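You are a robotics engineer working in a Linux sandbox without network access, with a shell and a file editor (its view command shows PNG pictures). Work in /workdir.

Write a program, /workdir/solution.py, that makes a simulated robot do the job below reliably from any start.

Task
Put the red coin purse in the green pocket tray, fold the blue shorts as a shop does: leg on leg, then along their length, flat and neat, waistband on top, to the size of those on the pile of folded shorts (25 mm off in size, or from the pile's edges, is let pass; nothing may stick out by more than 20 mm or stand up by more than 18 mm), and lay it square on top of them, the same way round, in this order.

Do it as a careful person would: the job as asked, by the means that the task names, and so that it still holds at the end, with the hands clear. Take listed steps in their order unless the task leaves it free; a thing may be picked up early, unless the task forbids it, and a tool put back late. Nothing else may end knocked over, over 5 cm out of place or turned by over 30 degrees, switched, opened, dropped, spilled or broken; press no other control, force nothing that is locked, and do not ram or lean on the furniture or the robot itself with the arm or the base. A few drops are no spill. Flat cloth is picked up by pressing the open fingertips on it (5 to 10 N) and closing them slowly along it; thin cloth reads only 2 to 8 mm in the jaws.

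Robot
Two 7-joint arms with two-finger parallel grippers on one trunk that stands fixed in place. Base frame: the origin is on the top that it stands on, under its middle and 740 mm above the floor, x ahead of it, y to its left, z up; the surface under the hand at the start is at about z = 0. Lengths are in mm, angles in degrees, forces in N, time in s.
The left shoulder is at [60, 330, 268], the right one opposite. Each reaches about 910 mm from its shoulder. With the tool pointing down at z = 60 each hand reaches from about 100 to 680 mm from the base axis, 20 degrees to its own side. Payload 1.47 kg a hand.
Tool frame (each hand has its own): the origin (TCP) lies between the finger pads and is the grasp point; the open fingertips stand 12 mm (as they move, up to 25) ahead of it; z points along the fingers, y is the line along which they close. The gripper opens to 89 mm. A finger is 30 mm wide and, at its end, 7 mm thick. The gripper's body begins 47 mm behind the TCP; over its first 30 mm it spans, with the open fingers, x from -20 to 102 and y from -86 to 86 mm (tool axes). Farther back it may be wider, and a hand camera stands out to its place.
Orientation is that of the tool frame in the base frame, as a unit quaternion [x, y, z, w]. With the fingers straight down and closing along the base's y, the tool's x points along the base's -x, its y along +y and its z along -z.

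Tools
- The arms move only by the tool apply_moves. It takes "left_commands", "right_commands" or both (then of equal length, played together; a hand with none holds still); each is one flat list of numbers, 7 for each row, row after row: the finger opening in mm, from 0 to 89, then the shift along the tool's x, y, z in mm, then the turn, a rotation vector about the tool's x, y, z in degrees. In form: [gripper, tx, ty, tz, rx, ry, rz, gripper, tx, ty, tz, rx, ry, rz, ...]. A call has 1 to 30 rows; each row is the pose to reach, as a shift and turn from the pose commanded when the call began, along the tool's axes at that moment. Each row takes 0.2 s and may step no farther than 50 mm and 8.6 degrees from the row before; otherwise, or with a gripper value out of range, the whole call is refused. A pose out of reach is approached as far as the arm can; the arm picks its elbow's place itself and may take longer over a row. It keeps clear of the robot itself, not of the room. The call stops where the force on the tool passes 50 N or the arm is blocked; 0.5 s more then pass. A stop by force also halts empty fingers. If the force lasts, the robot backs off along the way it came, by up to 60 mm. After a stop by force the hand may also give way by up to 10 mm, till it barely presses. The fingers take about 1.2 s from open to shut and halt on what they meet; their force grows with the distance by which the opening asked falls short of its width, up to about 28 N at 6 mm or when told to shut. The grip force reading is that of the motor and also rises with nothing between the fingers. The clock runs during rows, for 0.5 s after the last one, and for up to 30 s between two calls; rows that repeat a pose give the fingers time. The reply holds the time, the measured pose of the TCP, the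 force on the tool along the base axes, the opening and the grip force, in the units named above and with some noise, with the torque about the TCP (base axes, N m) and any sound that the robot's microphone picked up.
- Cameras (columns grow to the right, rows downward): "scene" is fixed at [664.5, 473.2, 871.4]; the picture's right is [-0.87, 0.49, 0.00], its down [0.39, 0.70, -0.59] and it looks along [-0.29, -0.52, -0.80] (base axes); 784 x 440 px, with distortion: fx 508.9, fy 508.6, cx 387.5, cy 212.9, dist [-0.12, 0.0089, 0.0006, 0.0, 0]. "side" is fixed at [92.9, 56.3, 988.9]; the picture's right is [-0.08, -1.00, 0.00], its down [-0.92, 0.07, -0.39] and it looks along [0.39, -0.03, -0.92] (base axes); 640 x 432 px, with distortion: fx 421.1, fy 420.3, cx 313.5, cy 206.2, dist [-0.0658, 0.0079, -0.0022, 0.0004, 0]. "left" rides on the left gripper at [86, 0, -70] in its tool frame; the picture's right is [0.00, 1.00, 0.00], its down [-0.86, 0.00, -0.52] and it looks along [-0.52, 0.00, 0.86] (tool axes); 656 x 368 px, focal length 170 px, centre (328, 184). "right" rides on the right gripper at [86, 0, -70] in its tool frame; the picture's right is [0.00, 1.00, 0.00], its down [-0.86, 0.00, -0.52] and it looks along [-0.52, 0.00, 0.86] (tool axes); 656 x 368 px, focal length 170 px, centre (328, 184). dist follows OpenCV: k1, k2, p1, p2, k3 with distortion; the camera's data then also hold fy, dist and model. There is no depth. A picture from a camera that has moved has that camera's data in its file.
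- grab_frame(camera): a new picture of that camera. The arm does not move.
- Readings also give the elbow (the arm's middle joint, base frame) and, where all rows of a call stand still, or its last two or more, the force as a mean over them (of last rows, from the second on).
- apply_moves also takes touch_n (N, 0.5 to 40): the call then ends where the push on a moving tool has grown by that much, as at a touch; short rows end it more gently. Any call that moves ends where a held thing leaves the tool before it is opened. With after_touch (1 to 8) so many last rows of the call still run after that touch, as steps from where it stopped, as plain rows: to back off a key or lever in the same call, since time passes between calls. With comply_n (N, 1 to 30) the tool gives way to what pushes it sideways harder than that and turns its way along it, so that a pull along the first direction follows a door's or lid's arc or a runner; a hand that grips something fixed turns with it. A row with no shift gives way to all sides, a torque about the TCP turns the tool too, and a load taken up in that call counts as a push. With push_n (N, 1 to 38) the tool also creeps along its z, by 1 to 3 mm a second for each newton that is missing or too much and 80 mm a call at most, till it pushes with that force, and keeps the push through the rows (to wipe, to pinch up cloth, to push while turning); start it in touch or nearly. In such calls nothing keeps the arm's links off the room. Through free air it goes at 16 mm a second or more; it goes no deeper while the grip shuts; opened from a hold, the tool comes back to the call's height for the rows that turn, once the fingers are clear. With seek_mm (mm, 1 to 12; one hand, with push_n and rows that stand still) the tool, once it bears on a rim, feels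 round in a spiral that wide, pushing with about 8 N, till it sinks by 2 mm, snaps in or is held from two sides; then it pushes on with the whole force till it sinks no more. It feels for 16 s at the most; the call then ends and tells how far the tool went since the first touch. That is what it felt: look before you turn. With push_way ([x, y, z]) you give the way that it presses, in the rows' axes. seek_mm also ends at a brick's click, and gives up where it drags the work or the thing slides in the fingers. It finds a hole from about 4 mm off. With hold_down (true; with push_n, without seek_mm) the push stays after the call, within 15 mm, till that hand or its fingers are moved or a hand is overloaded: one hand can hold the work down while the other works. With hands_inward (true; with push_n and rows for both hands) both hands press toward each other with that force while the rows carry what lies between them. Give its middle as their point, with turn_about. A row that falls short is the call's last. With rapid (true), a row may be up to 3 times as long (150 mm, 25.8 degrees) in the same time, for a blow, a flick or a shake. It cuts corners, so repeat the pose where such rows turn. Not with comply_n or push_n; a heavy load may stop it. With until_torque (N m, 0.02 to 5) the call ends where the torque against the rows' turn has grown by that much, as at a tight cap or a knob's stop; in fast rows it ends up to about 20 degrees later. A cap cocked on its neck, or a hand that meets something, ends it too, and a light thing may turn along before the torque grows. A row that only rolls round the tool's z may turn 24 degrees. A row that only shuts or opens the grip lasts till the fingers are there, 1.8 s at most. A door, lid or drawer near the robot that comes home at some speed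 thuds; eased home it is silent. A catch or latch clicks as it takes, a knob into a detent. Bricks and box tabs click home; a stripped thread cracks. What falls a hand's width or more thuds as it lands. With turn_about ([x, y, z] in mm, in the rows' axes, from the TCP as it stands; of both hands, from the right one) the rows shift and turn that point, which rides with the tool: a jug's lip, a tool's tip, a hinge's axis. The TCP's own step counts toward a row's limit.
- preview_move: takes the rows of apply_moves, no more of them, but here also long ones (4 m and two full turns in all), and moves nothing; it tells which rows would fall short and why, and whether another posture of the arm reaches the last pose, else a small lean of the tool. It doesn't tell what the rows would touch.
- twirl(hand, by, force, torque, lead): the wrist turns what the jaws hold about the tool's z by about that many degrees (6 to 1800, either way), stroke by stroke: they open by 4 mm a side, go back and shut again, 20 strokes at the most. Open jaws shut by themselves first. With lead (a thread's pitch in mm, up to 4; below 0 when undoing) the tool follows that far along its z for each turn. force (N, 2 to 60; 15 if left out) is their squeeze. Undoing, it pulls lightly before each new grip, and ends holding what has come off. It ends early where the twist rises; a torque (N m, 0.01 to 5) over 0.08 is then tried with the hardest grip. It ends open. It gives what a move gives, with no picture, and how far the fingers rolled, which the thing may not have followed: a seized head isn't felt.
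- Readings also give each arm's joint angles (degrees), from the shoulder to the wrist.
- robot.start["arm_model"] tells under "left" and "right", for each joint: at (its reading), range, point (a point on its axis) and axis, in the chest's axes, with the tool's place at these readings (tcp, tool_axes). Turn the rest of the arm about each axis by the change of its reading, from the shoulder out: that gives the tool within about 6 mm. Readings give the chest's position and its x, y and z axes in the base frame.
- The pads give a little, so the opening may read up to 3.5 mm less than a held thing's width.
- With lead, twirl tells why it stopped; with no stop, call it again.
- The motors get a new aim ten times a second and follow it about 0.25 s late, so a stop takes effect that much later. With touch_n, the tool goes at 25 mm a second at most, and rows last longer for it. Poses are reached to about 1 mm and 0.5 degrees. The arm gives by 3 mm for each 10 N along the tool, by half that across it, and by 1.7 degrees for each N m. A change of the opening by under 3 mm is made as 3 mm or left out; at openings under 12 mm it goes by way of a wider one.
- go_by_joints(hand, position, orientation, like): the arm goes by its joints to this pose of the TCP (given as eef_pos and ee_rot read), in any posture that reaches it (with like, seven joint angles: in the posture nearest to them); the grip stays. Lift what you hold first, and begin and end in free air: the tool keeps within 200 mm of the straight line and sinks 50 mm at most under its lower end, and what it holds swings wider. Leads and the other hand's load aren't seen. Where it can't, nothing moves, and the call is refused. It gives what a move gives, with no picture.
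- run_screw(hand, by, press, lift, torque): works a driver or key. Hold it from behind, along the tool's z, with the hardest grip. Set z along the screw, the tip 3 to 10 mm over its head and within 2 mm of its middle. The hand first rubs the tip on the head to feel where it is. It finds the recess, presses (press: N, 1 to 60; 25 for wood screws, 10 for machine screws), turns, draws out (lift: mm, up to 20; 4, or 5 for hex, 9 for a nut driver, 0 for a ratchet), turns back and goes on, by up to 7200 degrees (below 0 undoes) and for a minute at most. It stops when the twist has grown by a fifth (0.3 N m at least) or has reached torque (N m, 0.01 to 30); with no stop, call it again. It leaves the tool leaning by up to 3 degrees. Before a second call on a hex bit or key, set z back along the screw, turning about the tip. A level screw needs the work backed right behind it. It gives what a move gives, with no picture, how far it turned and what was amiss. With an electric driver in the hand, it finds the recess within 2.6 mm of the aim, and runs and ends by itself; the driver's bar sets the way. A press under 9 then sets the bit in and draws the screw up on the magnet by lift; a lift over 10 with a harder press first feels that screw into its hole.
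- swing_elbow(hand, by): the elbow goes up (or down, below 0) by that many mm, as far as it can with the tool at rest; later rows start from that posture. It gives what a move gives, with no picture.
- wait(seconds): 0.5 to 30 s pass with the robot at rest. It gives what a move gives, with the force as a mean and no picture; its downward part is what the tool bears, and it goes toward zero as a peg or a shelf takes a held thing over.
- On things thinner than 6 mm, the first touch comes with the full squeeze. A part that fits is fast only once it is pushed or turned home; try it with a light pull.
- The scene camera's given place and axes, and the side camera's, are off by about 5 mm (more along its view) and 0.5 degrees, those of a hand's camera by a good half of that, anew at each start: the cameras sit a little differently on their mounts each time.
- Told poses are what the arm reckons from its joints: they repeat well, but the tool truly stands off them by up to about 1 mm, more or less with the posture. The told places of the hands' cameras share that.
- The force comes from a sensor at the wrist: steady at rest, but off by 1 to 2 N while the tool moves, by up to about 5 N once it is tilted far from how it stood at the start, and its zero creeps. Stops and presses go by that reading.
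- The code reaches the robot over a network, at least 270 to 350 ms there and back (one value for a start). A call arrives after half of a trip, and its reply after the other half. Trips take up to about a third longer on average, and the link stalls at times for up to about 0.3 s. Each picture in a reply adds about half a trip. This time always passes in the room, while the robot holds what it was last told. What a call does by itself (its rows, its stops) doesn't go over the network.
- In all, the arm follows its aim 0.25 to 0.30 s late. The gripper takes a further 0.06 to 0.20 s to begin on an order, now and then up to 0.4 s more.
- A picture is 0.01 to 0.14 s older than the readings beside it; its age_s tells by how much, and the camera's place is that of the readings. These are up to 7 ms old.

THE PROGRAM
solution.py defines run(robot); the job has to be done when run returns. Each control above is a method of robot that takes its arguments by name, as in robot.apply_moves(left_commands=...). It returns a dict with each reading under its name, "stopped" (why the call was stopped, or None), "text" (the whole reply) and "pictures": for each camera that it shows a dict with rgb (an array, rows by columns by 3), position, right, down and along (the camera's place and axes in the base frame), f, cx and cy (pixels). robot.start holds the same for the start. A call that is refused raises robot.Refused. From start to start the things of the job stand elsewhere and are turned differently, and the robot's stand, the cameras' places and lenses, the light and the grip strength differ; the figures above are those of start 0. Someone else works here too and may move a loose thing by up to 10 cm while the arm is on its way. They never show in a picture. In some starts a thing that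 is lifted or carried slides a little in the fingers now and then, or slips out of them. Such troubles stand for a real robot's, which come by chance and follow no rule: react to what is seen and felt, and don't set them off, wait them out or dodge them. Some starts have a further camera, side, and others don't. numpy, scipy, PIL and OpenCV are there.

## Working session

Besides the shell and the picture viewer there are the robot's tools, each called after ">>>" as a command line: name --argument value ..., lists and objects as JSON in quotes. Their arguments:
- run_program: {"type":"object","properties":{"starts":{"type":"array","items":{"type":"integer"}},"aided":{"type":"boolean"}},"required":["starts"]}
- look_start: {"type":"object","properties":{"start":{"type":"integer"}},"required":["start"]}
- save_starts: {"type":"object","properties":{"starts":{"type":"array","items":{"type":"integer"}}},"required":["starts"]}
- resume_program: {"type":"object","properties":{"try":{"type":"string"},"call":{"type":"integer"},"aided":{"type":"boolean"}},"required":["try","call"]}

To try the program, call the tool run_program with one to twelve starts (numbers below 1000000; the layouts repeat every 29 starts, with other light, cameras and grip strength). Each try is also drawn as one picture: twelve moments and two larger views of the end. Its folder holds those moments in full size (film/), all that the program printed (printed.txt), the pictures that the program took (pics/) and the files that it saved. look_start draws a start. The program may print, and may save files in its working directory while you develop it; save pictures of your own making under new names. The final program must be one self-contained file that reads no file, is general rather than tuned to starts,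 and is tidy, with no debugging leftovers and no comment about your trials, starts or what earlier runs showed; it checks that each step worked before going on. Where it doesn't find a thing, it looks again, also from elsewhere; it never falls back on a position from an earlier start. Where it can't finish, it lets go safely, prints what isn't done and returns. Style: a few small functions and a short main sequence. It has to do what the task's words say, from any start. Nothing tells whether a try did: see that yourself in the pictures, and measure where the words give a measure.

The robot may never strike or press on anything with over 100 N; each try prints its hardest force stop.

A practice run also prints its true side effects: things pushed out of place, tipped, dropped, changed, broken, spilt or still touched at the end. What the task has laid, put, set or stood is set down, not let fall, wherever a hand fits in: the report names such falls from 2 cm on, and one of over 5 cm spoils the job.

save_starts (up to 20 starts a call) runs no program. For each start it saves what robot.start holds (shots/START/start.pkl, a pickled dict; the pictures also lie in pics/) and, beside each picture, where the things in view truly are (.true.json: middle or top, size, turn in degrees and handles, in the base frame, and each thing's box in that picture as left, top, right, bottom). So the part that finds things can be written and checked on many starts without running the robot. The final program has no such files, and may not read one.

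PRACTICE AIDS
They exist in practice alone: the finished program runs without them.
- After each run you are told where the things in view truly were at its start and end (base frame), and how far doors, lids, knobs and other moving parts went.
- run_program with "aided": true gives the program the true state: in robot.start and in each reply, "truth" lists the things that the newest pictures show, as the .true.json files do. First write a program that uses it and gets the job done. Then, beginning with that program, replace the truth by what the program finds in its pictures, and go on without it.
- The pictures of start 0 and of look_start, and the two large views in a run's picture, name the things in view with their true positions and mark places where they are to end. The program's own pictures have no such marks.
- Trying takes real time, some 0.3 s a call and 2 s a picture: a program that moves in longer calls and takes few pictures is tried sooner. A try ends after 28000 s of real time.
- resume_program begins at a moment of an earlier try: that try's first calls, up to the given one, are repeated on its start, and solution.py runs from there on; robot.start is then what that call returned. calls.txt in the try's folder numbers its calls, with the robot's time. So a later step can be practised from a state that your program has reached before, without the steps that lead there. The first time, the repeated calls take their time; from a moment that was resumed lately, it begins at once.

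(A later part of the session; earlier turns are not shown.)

View /workdir/dev/a.png

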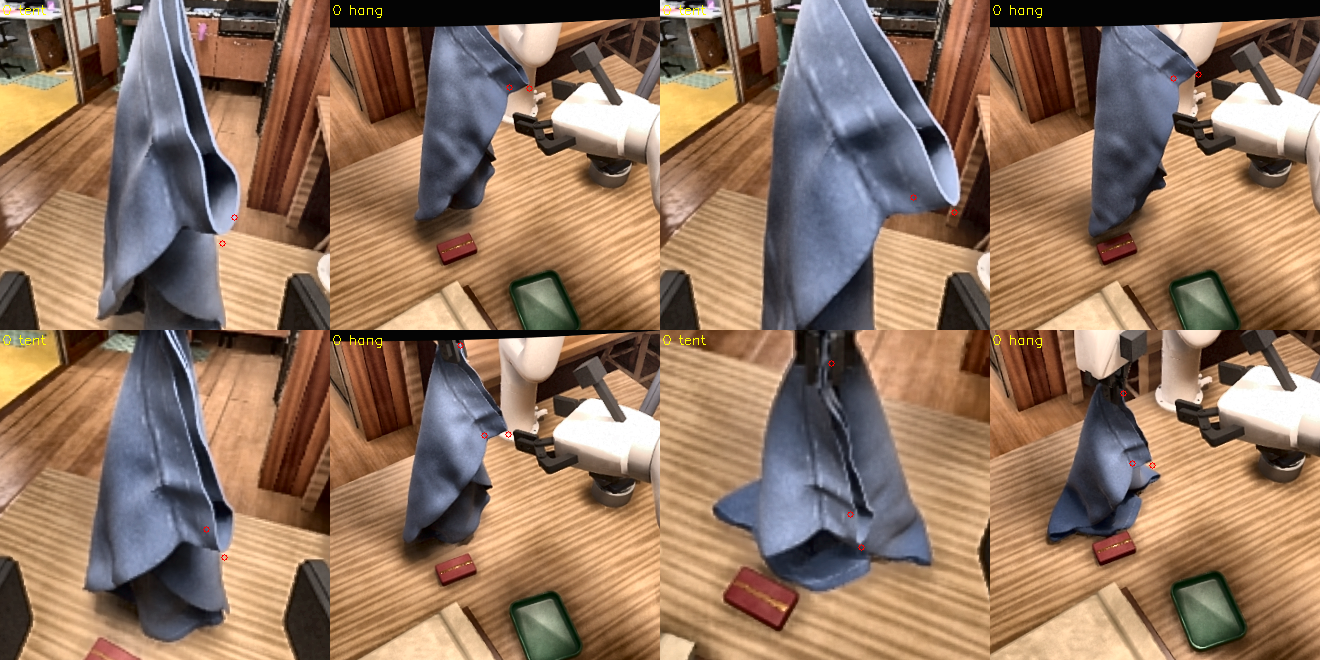

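```bash
cd /workdir/src; wc -l *.py; cat a_base.py
```

```text
  340 a_base.py
  149 b_find.py
  101 c_corner.py
   92 d_hang.py
   57 dbg.py
   68 e_band.py
    7 ed.py
   60 f_fold.py
   25 x1.py
   10 x2.py
   16 x3.py
   22 x4.py
   22 x5.py
   21 x6.py
   10 x7.py
   11 xh.py
 1011 total
"""Puts the purse in the tray, folds the shorts as a shop does and lays them on the pile.

Lengths are in mm, angles in degrees and places in the base frame.
"""
from collections import namedtuple
from itertools import product

import cv2
import numpy as np
from scipy import ndimage
from scipy.spatial.transform import Rotation

HANDS = ("left", "right")
OTHER = {"left": "right", "right": "left"}
SIDE = {"left": 1, "right": -1}
UP = np.array([0.0, 0.0, 1.0])
OPEN, SHUT = 89, 0
TIP = 24                                  # shut fingertips, ahead of the TCP
CAMERA = np.array([86.0, 0.0, -70.0])     # hand camera in the tool frame
CAMERA_LEAN = 31                          # angle between its view and the fingers

Pose = namedtuple("Pose", "at rot grip", defaults=(None, None, None))   # None: as before
Blob = namedtuple("Blob", "at size yaw outline whole")                  # yaw of the long side


class Trouble(Exception):
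    """A step did not work."""


# ---------------------------------------------------------------- geometry

def vec(*xyz):
    return np.array(xyz, float)


def norm(v):
    return np.linalg.norm(v, axis=-1)


def flat(v):
    return v * [1, 1, 0]


def toward(yaw):
    return vec(np.cos(np.radians(yaw)), np.sin(np.radians(yaw)), 0)


def heading(v):
    return float(np.degrees(np.arctan2(v[1], v[0])))


def wrap(angle, period=360):
    return (angle + period / 2) % period - period / 2


def spin(axis, angle):
    return Rotation.from_rotvec(np.asarray(axis, float) * angle, degrees=True)


def tool(yaw, tilt=0, roll=0):
    """Fingers leaning from straight down toward yaw; unrolled, the camera is ahead of them."""
    return spin(UP, yaw) * spin([0, 1, 0], -tilt) * spin([1, 0, 0], 180) * spin(UP, roll)


# ---------------------------------------------------------------- motion

class Arm:
    """Kinematics of one arm, for choosing poses and postures that it can reach."""

    def __init__(self, start, hand):
        model = {key: np.array(value) for key, value in start["arm_model"][hand].items()}
        self.zero, self.axes, self.tool_axes = model["at"], model["axis"], model["tool_axes"].T
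        self.low, self.high = model["range"].T
        self.points = model["point"] + start["chest position"]
        self.tcp = model["tcp"] + start["chest position"]
        self.shoulder, self.side = self.points[0], SIDE[hand]

    def forward(self, angles):
        rot, shift = np.tile(np.eye(3), (len(angles), 1, 1)), np.zeros((len(angles), 3))
        joints, axes = [], []
        for point, axis, turn in zip(self.points, self.axes, (angles - self.zero).T):
            joints.append(rot @ point + shift)
            axes.append(rot @ axis)
            rot = rot @ Rotation.from_rotvec(np.outer(turn, axis), degrees=True).as_matrix()
            shift = joints[-1] - rot @ point
        return rot @ self.tcp + shift, rot @ self.tool_axes, np.stack(joints, 1), np.stack(axes, 1)

    def solve(self, angles, at, rot):
        """Joint angles near the given ones for each pose, and how badly each one fits."""
        ease = vec(1, 1, 0.5, 1, 1, 1, 2)
        for _ in range(35):
            tcp, now, joints, axes = self.forward(angles)
            twist = Rotation.from_matrix(rot @ now.transpose(0, 2, 1)).as_rotvec()
            error = np.hstack([(at - tcp) / 300, twist])
            jac = np.dstack([np.cross(axes, tcp[:, None] - joints) / 300, axes]) * ease[:, None]
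            pull = np.linalg.solve(jac.transpose(0, 2, 1) @ jac + 3e-3 * np.eye(6), error[..., None])
            step = ease * (jac @ pull)[..., 0]
            step /= np.maximum(1, 2.5 * np.abs(step).max(1, keepdims=True))
            angles = np.clip(angles + np.degrees(step), self.low, self.high)
        return angles, 5000 * np.maximum(norm(error) - 0.005, 0) + self.strain(angles, at, rot, joints)

    def strain(self, angles, at, rot, joints):
        """A cost that grows near joint limits, the table, the arms' feet and the trunk."""
        elbow, wrist = joints[:, 3], joints[:, 5]
        parts = np.stack([elbow, (elbow + wrist) / 2, wrist, joints[:, 6],
                          at + rot @ vec(0, 0, -130), at + rot @ vec(50, 0, -90)], 1)
        cost = 2 * np.maximum(80 - parts[..., 2], 0).max(1)
        for foot, top, room in ((self.shoulder, 280, 150), (self.shoulder * [1, -1, 1], 600, 180),
                                (vec(0, 0, 0), 1000, 140)):
            gap = np.hypot(norm(flat(parts - foot)), np.maximum(parts[..., 2] - top, 0))
            cost += np.maximum(room - gap, 0).max(1)
        slack = np.minimum(angles - self.low, self.high - angles)
        cost += np.maximum(vec(15, 35, 15, 8, 25, 15, 20) - slack, 0).sum(1)
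        cost += np.clip(25 - angles[:, 5], 0, 40)     # a straight or back-bent wrist
        return cost + 0.05 * np.abs(angles[:, 2] + 15 * self.side) + 0.02 * np.abs(angles[:, 4])

    def rate(self, ways):
        """For lists of poses, all equally long: the cost of each and its best first posture."""
        seeds = []
        for way in ways:
            bearing = self.axes[0, 2] * heading(way[0].at - way[0].rot.apply([0, 0, 250]) - self.shoulder)
            seeds += [[bearing - 0.6 * upper, -30, upper, 120, fore, 60, 0]
                      for upper in (-45, 0, 45) for fore in (-90, 0, 90)]
        angles, worst, first = np.array(seeds), 0, None
        for poses in zip(*ways):
            angles, cost = self.solve(angles, np.repeat([p.at for p in poses], 9, 0),
                                      np.repeat([p.rot.as_matrix() for p in poses], 9, 0))
            worst, first = np.maximum(worst, cost), angles if first is None else first
        best = worst.reshape(-1, 9).argmin(1) + 9 * np.arange(len(ways))
        return worst[best], first[best]


def between(a, b, share):
    turn = Rotation.from_rotvec((a.rot.inv() * b.rot).as_rotvec() * share)
    return Pose(a.at + share * (b.at - a.at), a.rot * turn, a.grip + share * (b.grip - a.grip))


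def smoothed(path, rows):
    """The path as a running mean, which keeps hanging cloth from swinging."""
    padded = path[:1] * (rows - 1) + path + path[-1:] * (rows - 1)
    spans = [padded[i:i + rows] for i in range(len(path) + rows - 1)]
    return [Pose(np.mean([p.at for p in span], 0), Rotation.concatenate([p.rot for p in span]).mean(),
                 span[-1].grip) for span in spans]


class Rig:
    """The robot, moved by poses in the base frame."""

    def __init__(self, robot):
        self.robot, self.state = robot, robot.start
        self.arms = {hand: Arm(robot.start, hand) for hand in HANDS}
        self.grips = dict.fromkeys(HANDS, OPEN)

    def pose(self, hand):
        return Pose(vec(*self.state[hand + "_eef_pos"]), Rotation.from_quat(self.state[hand + "_ee_rot"]),
                    self.grips[hand])

    def fingertips(self, hand):
        return self.pose(hand).at + self.pose(hand).rot.apply(TIP * UP)

    def opening(self, hand):
        return self.state[hand + "_opening"]

    def distance(self, hand, place):
        return norm(flat(place - self.arms[hand].shoulder))

    def bearing(self, hand, place):
        return heading(place - self.arms[hand].shoulder)

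    def picture(self, camera):
        picture = self.robot.grab_frame(camera=camera)["pictures"][camera]
        return View(picture, self.opening(camera) if camera in HANDS else None)

    def wait(self, seconds):
        self.state = self.robot.wait(seconds=seconds)

    def raise_elbows(self):
        for hand in HANDS:
            try:
                self.state = self.robot.swing_elbow(hand=hand, by=200)
            except self.robot.Refused:
                continue

    def paths(self, stages, step):
        """Rows for each hand, such that the hands reach each stage together."""
        paths = {hand: [self.pose(hand)] for hand in stages[0]}
        for stage in stages:
            legs = [(path, path[-1], Pose(*(old if new is None else new for old, new in zip(path[-1], stage[hand]))))
                    for hand, path in paths.items()]
            rows = 1 + int(max(max(norm(b.at - a.at) / step, np.degrees((a.rot.inv() * b.rot).magnitude()) / 8)
                               for _, a, b in legs))
            for path, a, b in legs:
                path += [between(a, b, (row + 1) / rows) for row in range(rows)]
        return paths

    def move_both(self, stages, step=45, calm=1, **feel):
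        """Goes through stages, each with a pose for each hand; tells whether a touch ended the move."""
        paths = {hand: smoothed(path, calm)[1:] for hand, path in self.paths(stages, step).items()}
        while any(paths.values()):
            commands, aims = {}, {}
            for hand, path in paths.items():
                here, part, paths[hand] = self.pose(hand), path[:30], path[30:]
                rows = [[np.clip(p.grip, SHUT, OPEN), *here.rot.inv().apply(p.at - here.at),
                         *(here.rot.inv() * p.rot).as_rotvec(degrees=True)] for p in part]
                commands[hand + "_commands"] = np.round(rows, 3).ravel().tolist()
                aims[hand], self.grips[hand] = part[-1].at, part[-1].grip
            self.state = self.robot.apply_moves(**commands, **feel)
            stop = self.state["stopped"]
            if stop and "touch_n" in feel and "force" in stop:
                return True
            if stop or ("push_n" not in feel and max(norm(self.pose(h).at - aims[h]) for h in aims) > 20):
                raise Trouble(stop or "a hand could not reach its place")
        return False

    def move(self, hand, *poses, **how):
        return self.move_both([{hand: pose} for pose in poses], **how)

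    def travel(self, hand, ways, costs=0, detour=True):
        """Goes by the joints to the start of the easiest of these ways, and returns that way."""
        strain, postures = self.arms[hand].rate(ways)
        for i in [i for i in np.argsort(strain + costs) if strain[i] < 70][:6]:
            first = ways[i][0]
            try:
                self.state = self.robot.go_by_joints(hand=hand, position=first.at.tolist(),
                                                     orientation=first.rot.as_quat().tolist(),
                                                     like=postures[i].tolist())
            except self.robot.Refused:
                continue
            if norm(self.pose(hand).at - first.at) < 10:
                return ways[i]
        if not detour:
            raise Trouble(f"the {hand} arm found no way")
        self.park(hand)
        return self.travel(hand, ways, costs, False)

    def around(self, hand, bearing, distance, height):
        return flat(self.arms[hand].shoulder) + distance * toward(bearing) + height * UP

    def park(self, hand, yaw=10):
        at = self.around(hand, yaw * SIDE[hand], 330, 430)
        if norm(self.pose(hand).at - at) > 20:
            self.travel(hand, [[Pose(at, tool(yaw * SIDE[hand], tilt))] for tilt in (35, 20)], [0, 20], False)

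    def look(self, hand, place, height):
        """A picture from the hand's camera, taken as squarely above the place as it can be."""
        ways, costs, bearing = [], [], self.bearing(hand, place)
        for turn in (0, -45, 45, -90, 90):
            for back in (-80, 0, 80, 180):
                rot = tool(bearing + turn, CAMERA_LEAN - 8 + np.degrees(np.arctan2(back, height)))
                ways.append([Pose(place - back * toward(bearing + turn) + height * UP - rot.apply(CAMERA), rot)])
                costs.append(abs(turn) / 15 + abs(back) / 8)
        self.travel(hand, ways, costs)
        return self.picture(hand)


# ---------------------------------------------------------------- seeing

class View:
    """A picture with its camera's data. Colours are logarithms of red and blue over green."""

    def __init__(self, picture, opening=None):
        self.rgb, self.at = picture["rgb"], vec(*picture["position"])
        self.axes = np.array([picture[name] for name in ("right", "down", "along")], float)
        self.focal = vec(picture["f"], picture.get("fy", picture["f"]))
        self.centre = vec(picture["cx"], picture["cy"])
        self.bend = (0, 0) if picture.get("dist") is None else picture["dist"][:2]
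        red, self.light, blue = cv2.split(np.log(cv2.GaussianBlur(self.rgb.astype(np.float32), (0, 0), 0.8) + 6))
        self.red, self.blue = red - self.light, blue - self.light
        self.sight = np.ones_like(red)
        if opening is not None:
            self.hide_gripper(opening / 2)

    def hide_gripper(self, gap):
        tip, rot = TIP - 11 * (2 * gap / OPEN) ** 2, spin([0, 1, 0], CAMERA_LEAN)
        finger = [(x, y, z) for x in (-17, 17) for y, z in ((gap - 1, tip), (gap + 9, tip), (gap + 18, -22),
                                                            (gap + 26, -45), (gap - 3, -45))]
        for side in (-1, 1):
            up, right, along = rot.apply(np.multiply(finger, [1, side, 1]) - CAMERA).T
            shadow = self.centre + self.focal * np.column_stack([right, -up]) / along[:, None]
            cv2.fillConvexPoly(self.sight, cv2.convexHull(shadow.astype(np.int32)), 0)
        self.sight[int(0.88 * len(self.sight)):] = 0

    def pixels(self, points):
        seen = (points - self.at) @ self.axes.T
        xy = seen[..., :2] / np.maximum(seen[..., 2:], 1e-3)
        square = np.minimum((xy ** 2).sum(-1, keepdims=True), 1.6)
        return self.centre + self.focal * xy * (1 + square * (self.bend[0] + square * self.bend[1]))

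    def sample(self, layer, points, outside=-1):
        where = np.clip(self.pixels(points), -9, 9999).astype(np.float32)
        return cv2.remap(layer, where, None, cv2.INTER_LINEAR, borderValue=outside)

    def match(self, colour):
        """Above zero where the picture shows this colour."""
        if colour == "red":
            return np.minimum(self.red + self.blue - 0.28, self.red - 0.35)
        if colour == "green":
            return np.minimum(-0.25 - self.red - self.blue, -self.red)
        if colour == "beige":
            return np.minimum(0.13 - np.abs(self.red - self.blue - 0.34), self.light - 4.3)
        return np.minimum(self.blue - 0.06, 0.1 - self.red)

    def like(self, place):
        """Above zero where the picture shows the colour that it has at this place."""
        red, blue = (layer - np.median(self.sample(layer, grid(place, 80, 4))) for layer in (self.red, self.blue))
        return 0.05 - cv2.GaussianBlur(np.hypot(red, 0.7 * blue), (0, 0), 0.8)

    def shows(self, match, points):
        return (self.sample(match, points) > 0) & (self.sample(self.sight, points) > 0.5)

    def covers(self, points, margin=4):
        inner = ndimage.minimum_filter(self.sight, 2 * margin + 1, mode="constant")
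        return self.sample(inner, np.reshape(points, (1, -1, 3))).min() > 0.5


def grid(middle, reach, cell, first=(1, 0, 0), second=(0, 1, 0)):
    """Points of a square patch of a plane, rows along the first axis."""
    steps = np.arange(-reach, reach + cell / 2, cell)
    return middle + steps[:, None, None] * vec(*first) + steps[None, :, None] * vec(*second)


def outlines(mask, points, bridge=3):
    """Outlines of the patches in a mask over a grid, as points in space, largest first."""
    mask = cv2.morphologyEx(mask.astype(np.uint8), cv2.MORPH_CLOSE,
                            cv2.getStructuringElement(cv2.MORPH_ELLIPSE, (bridge, bridge)))
    found = cv2.findContours(mask, cv2.RETR_EXTERNAL, cv2.CHAIN_APPROX_NONE)[0]
    return [points[c[:, 0, 1], c[:, 0, 0]] for c in sorted(found, key=cv2.contourArea, reverse=True) if len(c) > 12]


def blobs(view, match, points):
    """Patches of one colour on a level grid, each with its smallest rectangle."""
    cell, found = norm(points[0, 1] - points[0, 0]), []
    for outline in outlines(view.shows(match, points), points, 2 * int(6 / cell) + 1):
        (x, y), size, yaw = cv2.minAreaRect(outline[:, :2].astype(np.float32))
        if min(size) > 20:
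            found.append(Blob(vec(x, y, outline[0, 2]), vec(max(size), min(size)), yaw + 90 * (size[0] < size[1]),
                              outline, view.covers(outline)))
    return found
```

```bash
cd /workdir/src; cat c_corner.py d_hang.py
```

```text
# ---------------------------------------------------------------- finding the waist

Corner = namedtuple("Corner", "at before after flaw")   # its two edges as unit vectors


def meeting(lines):
    """The point nearest to lines given as point and direction, and its distance from each."""
    across = [np.eye(3) - np.outer(way, way) / (way @ way) for _, way in lines]
    at = np.linalg.lstsq(sum(across), sum(m @ p for m, (p, _) in zip(across, lines)), rcond=None)[0]
    return at, np.array([norm(m @ (at - p)) for m, (p, _) in zip(across, lines)])


def corners(outline, arm):
    """Corners that jut from an outline; flaw is least for sharp square ones with straight edges."""
    outline = ndimage.gaussian_filter1d(outline, 1.5, axis=0, mode="wrap")
    run = np.cumsum(norm(outline - np.roll(outline, 1, 0)))
    line = np.stack([np.interp(np.arange(run[-1]), run, c, period=run[-1]) for c in outline.T], 1)
    inside = np.cross(line - line[0], np.roll(line, -1, 0) - line[0]).sum(0)
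    into, out = line - np.roll(line, arm // 2, 0), np.roll(line, -(arm // 2), 0) - line
    bend = np.degrees(np.arctan2(np.cross(into, out) @ inside / (norm(inside) + 1e-9), (into * out).sum(1)))
    found = []
    for i in np.flatnonzero((bend > 35) & (bend == ndimage.maximum_filter1d(bend, arm, mode="wrap"))):
        a, b = (edge(line[(i + way * np.arange(4, arm)) % len(line)]) for way in (-1, 1))
        blunt = norm(meeting([a[:2], b[:2]])[0] - line[i])
        angle = np.degrees(np.arccos(np.clip(a[1] @ b[1], -1, 1)))
        found.append(Corner(line[i], a[1], b[1], blunt + 2 * (a[2] + b[2]) + abs(angle - 92) / 8))
    return sorted(found, key=lambda corner: corner.flaw)


def cloth_outline(view, points):
    """The outline of the shorts on a grid, in a list that is empty if they don't show."""
    return outlines(view.shows(view.match("blue"), points), points)[:1]


def lying_corners(view, near):
    return [corner for outline in cloth_outline(view, grid(flat(near) + 10 * UP, 400, 1))
            for corner in corners(outline, 28) if view.covers(corner.at, 7)]


def free_run(view, corner, along, across):
    """How far the edge 'along' of a lying corner runs before other cloth crosses it."""
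    beside = corner + np.arange(120)[:, None, None] * along - np.arange(6, 14)[:, None] * across
    return np.append((view.sample(view.match("blue"), beside) > 0).mean(1) > 0.5, True).argmax()


def pinch_pose(place, rot, gap):
    """The pose in which the lowest part of the fingertips meets this place."""
    return Pose(place - rot.apply([-15 * np.clip(5 * rot.apply([1, 0, 0])[2], -1, 1), 0, TIP]), rot, gap)


def pinch(rig, hand):
    """Presses the open fingertips on the cloth just below them and closes them along it."""
    rig.move(hand, Pose(rig.pose(hand).at - 30 * UP), step=5, touch_n=4)
    rig.move(hand, Pose(), Pose(grip=rig.grips[hand] / 2), Pose(grip=SHUT), push_n=7)


def holds(rig, hand, layers=1):
    return rig.grips[hand] == SHUT and rig.opening(hand) > 1.15 * layers


def stroke_ways(corner, seam, band):
    """Ways on which one fingertip strokes inward over a corner, so that its side seam rolls out to the edge."""
    inward = np.cross(seam, UP) * np.sign(np.cross(seam, UP) @ band)
    ways, costs = [], []
    for turn, tilt in product((0, 22, -22), (44, 30, 15, 0, -15, -28)):
        rot = tool(heading(seam) + turn, tilt, 180 * (tilt < 0))
        finger = rot.apply([0, 0.5, 0]) * np.sign(rot.apply([0, 1, 0]) @ inward)
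        ways.append([pinch_pose(flat(corner) + 11 * seam + reach * inward - gap * finger + height * UP, rot, gap)
                     for reach, height, gap in ((20, 110, 16), (-14, 14, 16), (10, 13, 40), (46, 10, 44))])
        costs.append(abs(turn) / 2 + (44 - tilt) / 3)
    return ways, costs


def pick_corner(rig, hand, corner, seam, band):
    """Pinches up a waist corner by its side seam, if it still lies there."""
    above, *stroke = rig.travel(hand, *stroke_ways(corner, seam, band))
    if not any(norm(c.at - corner) < 15 for c in lying_corners(rig.picture(hand), corner)):
        return False
    rig.move(hand, above, Pose(), Pose(), Pose(stroke[0].at + 35 * UP), Pose())
    rig.move(hand, stroke[0], Pose(), *stroke[1:], step=5)
    pinch(rig, hand)
    rig.move(hand, Pose(stroke[-1].at + 110 * UP), calm=3)
    return holds(rig, hand)


def lift_shorts(rig, heap_at):
    """Takes the shorts from their heap by a waist corner; returns the hand and which way round it holds them."""
    hand = min(HANDS, key=lambda h: rig.distance(h, heap_at) + 100 * SIDE[h])
    rig.park(OTHER[hand])
    for _ in range(3):
        heap, view = inspect(rig, hand, HEAP, heap_at, 380)
        heap_at, rough = heap.at, lying_corners(view, heap.at)[0]
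        view = rig.look(hand, rough.at, 270)
        corner = min(lying_corners(view, rough.at), key=lambda c: c.flaw + norm(c.at - rough.at) / 20)
        band, seam = min((corner.before, corner.after), (corner.after, corner.before),
                         key=lambda edges: free_run(view, corner.at, *edges))
        if norm(corner.at - rough.at) < 25 and pick_corner(rig, hand, corner.at, seam, band):
            return hand, np.sign(rig.pose(hand).rot.apply([1, 0, 0]) @ seam)
    raise Trouble("no corner of the shorts could be taken")


# ---------------------------------------------------------------- hanging cloth

WAIST = 374                # from fingertips at one end of the waistband to its other end
DROP = 360                 # how far down that end hangs


def hang_pose(hand, sense, turn=0):
    """Holds the shorts up in front, turned so far from where the waistband juts toward the other arm."""
    side = SIDE[hand]
    yaw = np.clip(turn / 2, -38, 38)
    return Pose(vec(480, 85 * side, 725), tool(yaw - 28 * side, 55, yaw - turn - 90 * side * sense))


def hang(rig, hand, sense):
    """Lifts the shorts clear of the table, then turns them and brings them to the front."""
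    here, side = rig.pose(hand), SIDE[hand]
    bearing, distance = rig.bearing(hand, here.at), max(330, rig.distance(hand, here.at))
    roll = np.clip(wrap(bearing - heading(here.rot.apply([0, 1, 0])) - 90), -150, 150)
    rig.move(hand, Pose(rig.around(hand, bearing, min(distance, 560), 450)), calm=4)
    tops = [[Pose(rig.around(hand, bearing, min(distance, 460) + out, height), tool(bearing, 55, roll))]
            for out, height in ((0, 725), (-30, 700), (20, 660), (-30, 600))]
    top = rig.travel(hand, tops, [0, 5, 10, 15], False)[0].at
    steps = np.linspace([*top[:2], 725, bearing, roll], [*hang_pose(hand, sense).at, -28 * side, -90 * side * sense], 6)
    rig.move(hand, *[Pose(step[:3], tool(step[3], 55, step[4])) for step in steps], calm=16)


def band_evidence(view, top, tips):
    """For each place, how well the line from the top down to it follows the waistband's light edges."""
    def along(layer, points, blur):
        return cv2.GaussianBlur(np.mean([view.sample(layer, p, 0) for p in points], 0), (0, 0), blur)

    blue = cv2.GaussianBlur(view.match("blue"), (0, 0), 1.2) > 0
    ridge = view.light - np.maximum(np.roll(view.light, 3, 1), np.roll(view.light, -3, 1))
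    ridge, air = np.clip(ridge - 0.05, 0, 0.25) * blue * view.sight, ~blue * view.sight * (view.light > 3.4)
    line = np.linspace(top + 0.72 * (tips - top), top + 0.97 * (tips - top), 12)
    beyond = [top + 1.05 * (tips - top), line[-3] + 22 * flat(tips - top) / (norm(flat(tips - top))[..., None] + 1)]
    return np.sqrt(0.002 + along(ridge, line, 4)) - 0.15 * along(air, line, 2) + 0.04 * along(air, beyond, 3)


def side_view(hand, place, aside):
    """A pose from which the hand's camera sees the place at this angle off straight ahead."""
    rot = tool(-SIDE[hand] * (20 + 0.6 * aside), 88)
    return Pose(place - 275 * toward(-SIDE[hand] * aside) + 100 * UP - rot.apply(CAMERA), rot, OPEN)


def find_tip(rig, hand):
    """The likeliest place of the hanging waistband's free end, seen from several sides, and its evidence."""
    top, asides, evidence = rig.fingertips(OTHER[hand]), range(138, 60, -18), 0
    off = grid(vec(0, 0, 0), 150, 2)
    tips = top + off - np.sqrt(WAIST ** 2 - norm(off) ** 2)[..., None] * UP
    for aside in asides if -SIDE[hand] * heading(top - rig.pose(hand).at) > 100 else reversed(asides):
        rig.move(hand, side_view(hand, top - DROP * UP, aside))
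        evidence += band_evidence(rig.picture(hand), top, tips) / len(asides)
    facing = np.degrees(np.arctan2(SIDE[hand] * off[..., 1], -off[..., 0]))
    evidence *= (np.abs(norm(off) - 98) < 48) & (np.abs(facing - 73) < 53)
    return tips.reshape(-1, 3)[evidence.argmax()], evidence.max()


def present_tip(rig, hand, sense, turn):
    """Turns the hanging shorts till this hand can meet the waistband's free end head on."""
    holder, side = OTHER[hand], SIDE[hand]
    for trial, guess in enumerate((55, 110, -50, 0, 55, 20, 0)):
        rig.wait(5)
        tip, evidence = find_tip(rig, hand)
        yaw = heading(rig.fingertips(holder) - tip)
        log("EST",turn,yaw,float(evidence*1000),spin(UP,-yaw).apply(cloth()[2]-tip))
        if evidence > 0.135 - 0.008 * trial:
            if 35 < -side * yaw < 88 + 12 * trial:
                return tip, yaw, turn
            guess = turn + 1.3 * wrap(-65 * side - yaw)
        goal = side * sense * np.clip(side * sense * guess, -62, 235)
        rig.move(holder, *[hang_pose(holder, sense, t) for t in np.linspace(turn, goal, 4)], calm=16)
        turn = goal
    raise Trouble("the waistband's free end was not seen")


def take_free_corner(rig, hand, sense):
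    """Takes the other end of the waistband of the shorts that hang by one corner, and no other cloth with it."""
    turn = 0
    for depth in (6, -4, 12):
        tip, yaw, turn = present_tip(rig, hand, sense, turn)
        before = Pose(tip - 80 * toward(yaw) + 16 * UP, tool(yaw, 65), 76)
        rig.move(hand, Pose(tip - 140 * toward((yaw + heading(tip - rig.pose(hand).at)) / 2)), before)
        rig.move(hand, Pose(before.at + (80 + depth) * toward(yaw)), step=30)
        rig.move(hand, Pose(grip=SHUT)); pic(rig,'shut',hand); rel(rig,'GRIP',hand,2)
        if holds(rig, hand) and rig.opening(hand) < 5.5:
            return
        rig.move(hand, Pose(grip=76))
        rig.move(hand, before)
    raise Trouble("the second corner of the waistband could not be taken")
```

```bash
cd /workdir/src; cat e_band.py f_fold.py x5.py xh.py dbg.py mk ed.py
```

```text
# ---------------------------------------------------------------- leg on leg

SPOT = vec(238, 4, 0)      # bare table between the arms
SPAN = 168                 # along the waistband, from its middle to a hand at its end


def lay_band(rig, yaw, rolls):
    """Lays the shorts down, hems first, so that the stretched waistband comes to lie on the free spot."""
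    def spread(ahead, height, lean, half=SPAN):
        return {hand: Pose(SPOT + spin(UP, yaw).apply([ahead, half * side, height]),
                           tool(yaw + (lean - 110) * side, lean, rolls[hand])) for hand, side in SIDE.items()}

    rig.move_both([spread(240, 580, 45, 155), spread(310, 540, 50, 160)], step=35, calm=6); pic(rig,'spread','scene')
    rig.move_both([spread(250, 330, 30), spread(40, 60, 0), spread(0, 34, 0)], step=30, calm=3)
    rig.move_both([dict.fromkeys(HANDS, Pose(grip=40)), spread(3, 40, 0, 186), spread(8, 130, 0, 186)])


def band_middle(view, yaw):
    """Where the centre seam meets the edge of the lying waistband, and the heading of the legs."""
    for outline in cloth_outline(view, grid(SPOT + 6 * UP, 330, 1)):
        off = spin(UP, -yaw).apply(outline - SPOT)
        near = outline[(off[:, 0] < 60) & (np.abs(off[:, 1]) < 100)]
        if len(near) > 150:
            middle, along, _ = edge(near)
            along *= np.sign(along[1])
            inward = np.cross(along, UP)
            rim = outline[(outline - middle) @ inward < 40]
            middle = flat(rim[np.abs(rim @ along - ((rim @ along).max() + (rim @ along).min()) / 2).argmin()])
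            light = view.sample(view.light, grid(middle + 85 * inward + 8 * UP, 35, 1, inward, along))[10:60]
            groove = np.clip(np.minimum(light[:, :-10], light[:, 10:]) - light[:, 5:-5], 0, 0.12)
            seam = ndimage.gaussian_filter1d(groove.mean(0), 3)
            log('SEAM',float(seam.max()*100),seam.argmax()-30,np.ptp(rim @ along))
            if np.ptp(rim @ along) > 2 * SPAN:
                return middle + (seam.argmax() - 30) * along, heading(inward)
    raise Trouble("the waistband does not lie straight")


def take_middle(rig, yaw):
    """Pinches the middle of the lying waistband, which folds leg on leg when it is lifted."""
    rig.move_both([{"right": Pose(SPOT + vec(-10, 25, 180), tool(yaw - 5, 8), 60),
                    "left": Pose(vec(400, 250, 260), tool(-40, 30), OPEN)}])
    middle, yaw = band_middle(rig.picture("right"), yaw)
    log('BAND',middle,yaw,spin(UP,-yaw).apply(cloth()[2:]-middle))
    pose = pinch_pose(middle + 20 * toward(yaw) + 14 * UP, tool(yaw), 80)
    rig.move("right", pose._replace(at=pose.at + 40 * UP), pose)
    pinch(rig, "right")
    if not holds(rig, "right", 3):
        raise Trouble("the middle of the waistband could not be taken")
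    return yaw


def join_ends(rig, yaw):
    """Lifts the waistband by its middle and runs the left hand down both its halves to their ends."""
    def fork(ahead, below, aside=0, grip=None):
        return Pose(top + spin(UP, yaw).apply([ahead, aside, -below]), tool(yaw, 76), grip)

    start = flat(rig.pose("right").at)
    top = start + 275 * toward(yaw) + 330 * UP
    rig.move("right", Pose(start + 40 * toward(yaw) + 150 * UP), Pose(top, tool(yaw)), calm=4)
    rig.travel("left", [[fork(-40, below, aside), fork(-130, 120), fork(-25, 170)]
                        for below, aside in ((60, 230), (20, 260))])
    rig.move("left", fork(-130, 110, 100), fork(-130, 120)); pic(rig,'tent','left'); log('TENT',spin(UP,-yaw).apply(cloth()[2:]-top),rig.opening('right'))
    rig.move("left", fork(-25, 120), fork(-25, 120, grip=18), Pose())
    rig.move("left", fork(-28, SPAN), Pose(grip=SHUT), step=10)
    if not (holds(rig, "left", 3) and holds(rig, "right", 3)):
        raise Trouble("the ends of the waistband could not be joined")


# ---------------------------------------------------------------- onto the pile

REACH = 890
SPLAY,P0=12,60


def hold_band(rig, middle, end, pitch, lean=62):
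    """Both hands with the folded waistband between two places, its legs pitched ahead from straight down."""
    yaw = heading(end - middle) - 90
    frame = spin(UP, yaw) * spin([1, 0, 0], np.degrees(np.arcsin((end - middle)[2] / norm(end - middle))))
    splay = np.clip(rig.bearing("left", end) + SPLAY - yaw, 5, 45)     # keeps the left wrist from locking straight
    left = frame * spin([0, 1, 0], -pitch) * tool(90, splay, 180)
    right = frame * tool(80, lean, 180 - min(90, pitch * 72 / lean))
    return {"right": Pose(middle + right.apply([17, 0, 0]), right), "left": Pose(end + left.apply([0, 0, 12]), left)}


def upright(pile, bend, skew, pitch, lift=0):
    """The waistband when the legs lie in place up to a line across the pile and the rest hangs above that line."""
    hinge, arc = vec(bend, 0, 0), np.radians(pitch)
    curve = vec(35 * np.sin(arc) + 25 * (1 - np.cos(arc)), 0, 35 * (1 - np.cos(arc)) + 25 * (arc - np.sin(arc)))
    unfolded = vec(1.5 * pile.size[0] + 20, -pile.size[1] / 2, 0) + [[0, 0, 0], [0, SPAN, 0]]
    return *(spin(toward(90 - skew), -90).apply(unfolded - hinge) + hinge - curve + lift * UP), pitch


def fold_stages(rig, pile):
    """Poses that lay the legs away from the robot and bring the waistband back over them."""
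    def level(x, z, *angles):
        return vec(x, -pile.size[1] / 2, z), vec(x, SPAN - pile.size[1] / 2, z), *angles

    far = pile.size[0] / 2
    stages = [upright(pile, -75, 15, P0, 45), upright(pile, -75, 15, P0), upright(pile, 30, 13, P0/2+45),
              upright(pile, far - 5, 0, 90), level(15, 175, 80), level(-75, 95, 66, 52),
              level(-far, 46, 52, 42), level(-far - 2, 34, 52, 42)]
    shoulder, turn = pile.local(rig.arms["left"].shoulder), stages[3][1]
    limit = shoulder[0] + np.sqrt((REACH - 12) ** 2 - (turn - shoulder)[1] ** 2)
    short = vec(max(turn[0] - limit - 25, 0), 0, 0)
    turn[0] = min(turn[0], limit + short[0])
    log('SHORT',short[0],turn[0])
    return [hold_band(rig, pile.place(*middle - short), pile.place(*end - short), *angles)
            for middle, end, *angles in stages]


def release(rig):
    """Opens the fingers a little and swings them out from the cloth."""
    def drawn(pose, out, up):
        yaw = heading(pose.rot.apply(UP))
        return Pose(pose.at - out * toward(yaw) + up * UP, spin(toward(yaw + 90), out / 2.3) * pose.rot, 22)

    rig.move_both([{hand: drawn(rig.pose(hand), out, up) for hand in HANDS}
                   for out, up in ((0, 0), (0, 0), (45, 4), (50, 130))], step=25)


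def lift_stages(rig, pile, first):
    """From where the ends were joined to the first pose of the fold, by way of a free hang."""
    yaw = heading(rig.pose("right").rot.apply([1, 0, 0]))
    middle = flat(rig.pose("right").at)
    return [hold_band(rig, middle + z * UP, middle + z * UP + spin(toward(a), -droop).apply(SPAN * toward(a + 90)), pitch)
            for z, a, droop, pitch in ((500, yaw, 45, P0), (600, (yaw + pile.yaw) / 2, 20, P0))] + [first]


def run(robot):
    global P0
    rig=Rig(robot); P0=(105,70)[layout() in(12,14,20,17)]
    views=[View(p,rig.opening(n) if n in HANDS else None) for n,p in robot.start['pictures'].items()]
    at=locate(views,PILE); at=search(rig,PILE) if at is None else at
    h=min(HANDS,key=lambda h:rig.distance(h,at)); rig.park(OTHER[h])
    pile=Pile(inspect(rig,h,PILE,at,380)[0])
    h,sense=lift_shorts(rig,locate(views,HEAP)); o=OTHER[h]; t0=vec(*TRUTH['green pocket tray']['centre'])
    rig.travel(o,[[side_view(o,hang_pose(h,1).at-DROP*UP,a) for a in(102,120)]])
    hang(rig,h,sense)
    take_free_corner(rig,o,sense)
    yaw=np.clip(heading(t0),-18,0)
    lay_band(rig,yaw,{o:0,h:90+90*sense})
    join_ends(rig,take_middle(rig,yaw)); pic(rig,'zip','left'); p=rig.pose('left'); log('WTOOL',p.rot.inv().apply(cloth()[2:]-p.at),rig.opening('left'))
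    st=fold_stages(rig,pile); up=lift_stages(rig,pile,st[0])
    if P0<90: P0=25; up[:2]=lift_stages(rig,pile,st[0])[:2]
    rig.move_both(up,calm=6); rig.raise_elbows(); rig.wait(3)
    pic(rig,'hang','scene'); result(rig,pile,'HANG')
    rig.move_both(st[1:4],step=25,calm=3); rig.raise_elbows(); pic(rig,'turn','scene'); result(rig,pile,'TURN')
    rig.move_both(st[4:],step=25); release(rig)
    rig.park('left'); rig.robot.tag='top'; rig.look('right',pile.at,330); pic(rig,'end','scene'); result(rig,pile)
    log('TRAY',vec(*TRUTH['green pocket tray']['centre'])-t0)
def held(C,A,droop,pl,pr,w=164,tw=0):
    v=toward(A+90); b=spin(toward(A),-droop).apply(v)
    Rr=spin(v,-pr)*tool(A-90,-min(90-droop,62)); Rl=spin(b,-pl)*tool(A-90,max(droop-10,0),tw)
    return {'right':Pose(C,Rr),'left':Pose(C+w*b+Rl.apply(35*UP),Rl)}
def rel(rig,tag,h,k):
    p=rig.pose(h); c=cloth(); log(tag,p.rot.inv().apply(c[k]-p.at),rig.opening(h),'CW2',int(norm(c[4]-c[2])),'CW3',int(norm(c[4]-c[3])))
def result(rig,pile,tag='END'):
    t=TRUTH['blue shorts']; b=pile.local(np.array(t['corners']))
    log(tag,pile.local(cloth()),'box',b.min(0)[:2],b.max(0)[:2],'top',t['top_z'])
def truepile():
    t=TRUTH['folded beige shorts']; p=Pile.__new__(Pile); p.at=flat(vec(*t['centre']))+38*UP; p.yaw=wrap(t['yaw']-90); p.size=vec(274,304,0); p.at=p.place(0,-3,0); return p

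# ================= development only =================
import json as _json, time as _time, traceback as _tb
_T0=_time.time(); TRUTH={}; RIG=[None]
def log(*a):
    f=lambda x: np.round(x).astype(int).tolist() if isinstance(x,np.ndarray) else round(x,2) if isinstance(x,float) else x
    with open('log.txt','a') as o: print(*[f(x) for x in a],file=o)
def cloth():
    t=TRUTH.get('blue shorts'); return np.array(t['own_corners']+[t['neck']]) if t else np.zeros((5,3))
class Spy:
    def __init__(s,r):
        s.r=r; s.start=dict(r.start); s.Refused=r.Refused; s.last=r.start; s.n=0; s.np=0; s.tag=''
        if 'arm_model' not in s.start: s.start['arm_model']=ARM_MODEL
        for t in r.start.get('truth') or []: TRUTH[t['name']]=t
    def __getattr__(s,name):
        def call(**kw):
            who=[f.name for f in _tb.extract_stack()[:-1] if f.name not in('move','move_both','<listcomp>','picture','travel','wait','pic')][-1]
            s.n+=1
            try: L=getattr(s.r,name)(**kw)
            except s.Refused as e:
                log(f'#{s.n} {who} REFUSED',str(e)[:80],kw.get('hand'),np.array(kw.get('position',[])),np.array(kw.get('like',[]))); raise
            for t in L.get('truth') or []: TRUTH[t['name']]=t
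            I=lambda v:' '.join('%.0f'%x for x in v)
            if name=='grab_frame':
                t=TRUTH.get('blue shorts')
                with open('piclog.txt','a') as f: print(_json.dumps({'cam':kw['camera'],'tag':s.tag or who,'truth':t,**{k:s.last[k] for h in HANDS for k in(h+'_eef_pos',h+'_ee_rot',h+'_opening')}}),file=f)
                log(f'#{s.n}   pic{s.np}',kw['camera'],s.tag or who,*((str(cloth().astype(int).tolist()).replace(', ',','),t['top_z']) if t else ())); s.np+=1; s.tag=''
            elif 'left_eef_pos' in L:
                s.last=L; hs=[h for h in HANDS if h+'_commands' in kw or kw.get('hand')==h]
                log(f"#{s.n} [{_time.time()-_T0:.0f}s t={L['time']:.0f}] {who}{'*' if name=='go_by_joints' else ''}",*[f"{h[0].upper()}({I(L[h+'_eef_pos'])}) o={L[h+'_opening']} F({I(L[h+'_ft_force'])}) q({I(L[h+'_joint angles'])})" for h in hs],(L['stopped'] or '')[:100])
                x=[l[:150] for l in L['text'].split('\n') if l and not l.startswith(('left_','right_','chest','time','stopped in','stops so')) and 'allow a turn' not in l]
                if x: log('      !',x)
            return L
        return call
def pic(rig,tag,*cams):
    for c in cams:
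        try: rig.robot.tag=tag; v=rig.picture(c)
        except rig.robot.Refused: v=None
    return v
def resume(robot):
    rig=Rig(robot)
    for h in HANDS: rig.grips[h]=0 if rig.opening(h)<12 else min(89,rig.opening(h))
    return rig
def variant(robot,n):
    return int(abs(robot.start['pictures']['scene']['position']).sum()*10+.5)%n
_run=run; _print=print
def print(*a,**k):
    _print(*a,**k)
    if not k: log('PRINT',*a)
def run(robot):
    try: _run(Spy(robot))
    except Exception as e: log('CRASH',_tb.format_exc()[-700:])
ARM_MODEL={'left': {'at': [60.6, -20.62, -21.25, 114.76, -7.37, 84.55, -138.79], 'range': [[-175.0, 175.0], [-116.0, 118.0], [-175.0, 175.0], [-3.0, 181.0], [-175.0, 175.0], [-95.0, 178.0], [-175.0, 175.0]], 'point': [[60.0, 330.0, 0.0], [60.0, 330.0, 0.0], [9.4, 419.9, 274.3], [48.4, 389.3, 291.5], [316.6, 167.0, 335.8], [316.6, 167.0, 335.8], [373.8, 116.8, 238.9]], 'axis': [[0.0, 0.0, -1.0], [0.8712, 0.4909, 0.0], [0.1729, -0.3068, -0.9359], [0.6454, 0.7531, -0.1277], [-0.748, 0.657, 0.0939], [0.6599, 0.7513, 0.0001], [-0.0008, 0.0006, 1.0]], 'slides': [False, False, False, False, False, False, False], 'tcp': [373.9, 116.7, 89.1], 'tool_axes': [[-1.0, 0.0015, -0.0008], [0.0015, 1.0, -0.0006], [0.0008, -0.0006, -1.0]]}, 'right': {'at': [62.43, -34.53, -24.76, 123.76, -13.71, 88.27, -137.92], 'range': [[-175.0, 175.0], [-116.0, 118.0], [-175.0, 175.0], [-3.0, 181.0], [-175.0, 175.0], [-95.0, 178.0], [-175.0, 175.0]], 'point': [[60.0, -330.0, 0.0], [60.0, -330.0, 0.0], [-16.9, -477.2, 241.4], [20.8, -452.6, 268.4], [289.0, -235.5, 333.5], [289.0, -235.5, 333.5], [345.5, -184.5, 236.5]], 'axis': [[0.0, 0.0, 1.0], [-0.8865, 0.4628, 0.0], [-0.2623, -0.5025, 0.8238], [-0.6453, 0.7261, 0.2374], [0.7423, 0.6694, -0.0298], [-0.6697, 0.7426, 0.0005],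 [0.0, 0.0007, -1.0]], 'slides': [False, False, False, False, False, False, False], 'tcp': [345.5, -184.4, 86.7], 'tool_axes': [[-1.0, 0.0005, 0.0], [0.0005, 1.0, 0.0007], [0.0, 0.0007, -1.0]]}}
KEYS={0: [676, -215], 1: [295, -381], 2: [325, -497], 3: [416, -709], 4: [415, -639], 5: [639, -218], 6: [297, -616], 7: [347, -622], 8: [322, -496], 9: [264, -629], 10: [365, -608], 11: [321, -632], 12: [375, -540], 13: [437, -523], 14: [681, -211], 15: [295, -666], 16: [772, 303], 17: [262, -485], 18: [671, -210], 19: [270, -654], 20: [304, -615], 21: [380, -654], 22: [312, -611], 23: [691, -207], 24: [296, -627], 25: [425, -581], 26: [291, -549], 27: [97, -579], 28: [401, -558]}
def layout():
    c=TRUTH['blue shorts']['centre']
    return min(KEYS,key=lambda k:np.hypot(KEYS[k][0]-c[0],KEYS[k][1]-c[1]))
#!/bin/bash
# mk [experiment] : builds solution.py with the development logger
cd /workdir/src; cat [a-h]_*.py xh.py $1 dbg.py > ../solution.py; python3 -m py_compile ../solution.py && rm -rf ../__pycache__ ../dev/a.png
def sub(f,a,b):
    p='/workdir/src/'+f; s=open(p).read(); assert s.count(a)==1,(f,s.count(a),a); open(p,'w').write(s.replace(a,b))
def put(f,name,text):
    """replace the top-level def/class of that name"""
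    import re
    p='/workdir/src/'+f; s=open(p).read(); m=re.search(r'^(def|class) '+name+r'\b.*?(?=^\S|\Z)',s,re.S|re.M); assert m,name
    open(p,'w').write(s[:m.start()]+(text.strip('\n')+'\n\n\n' if text else '')+s[m.end():])
```

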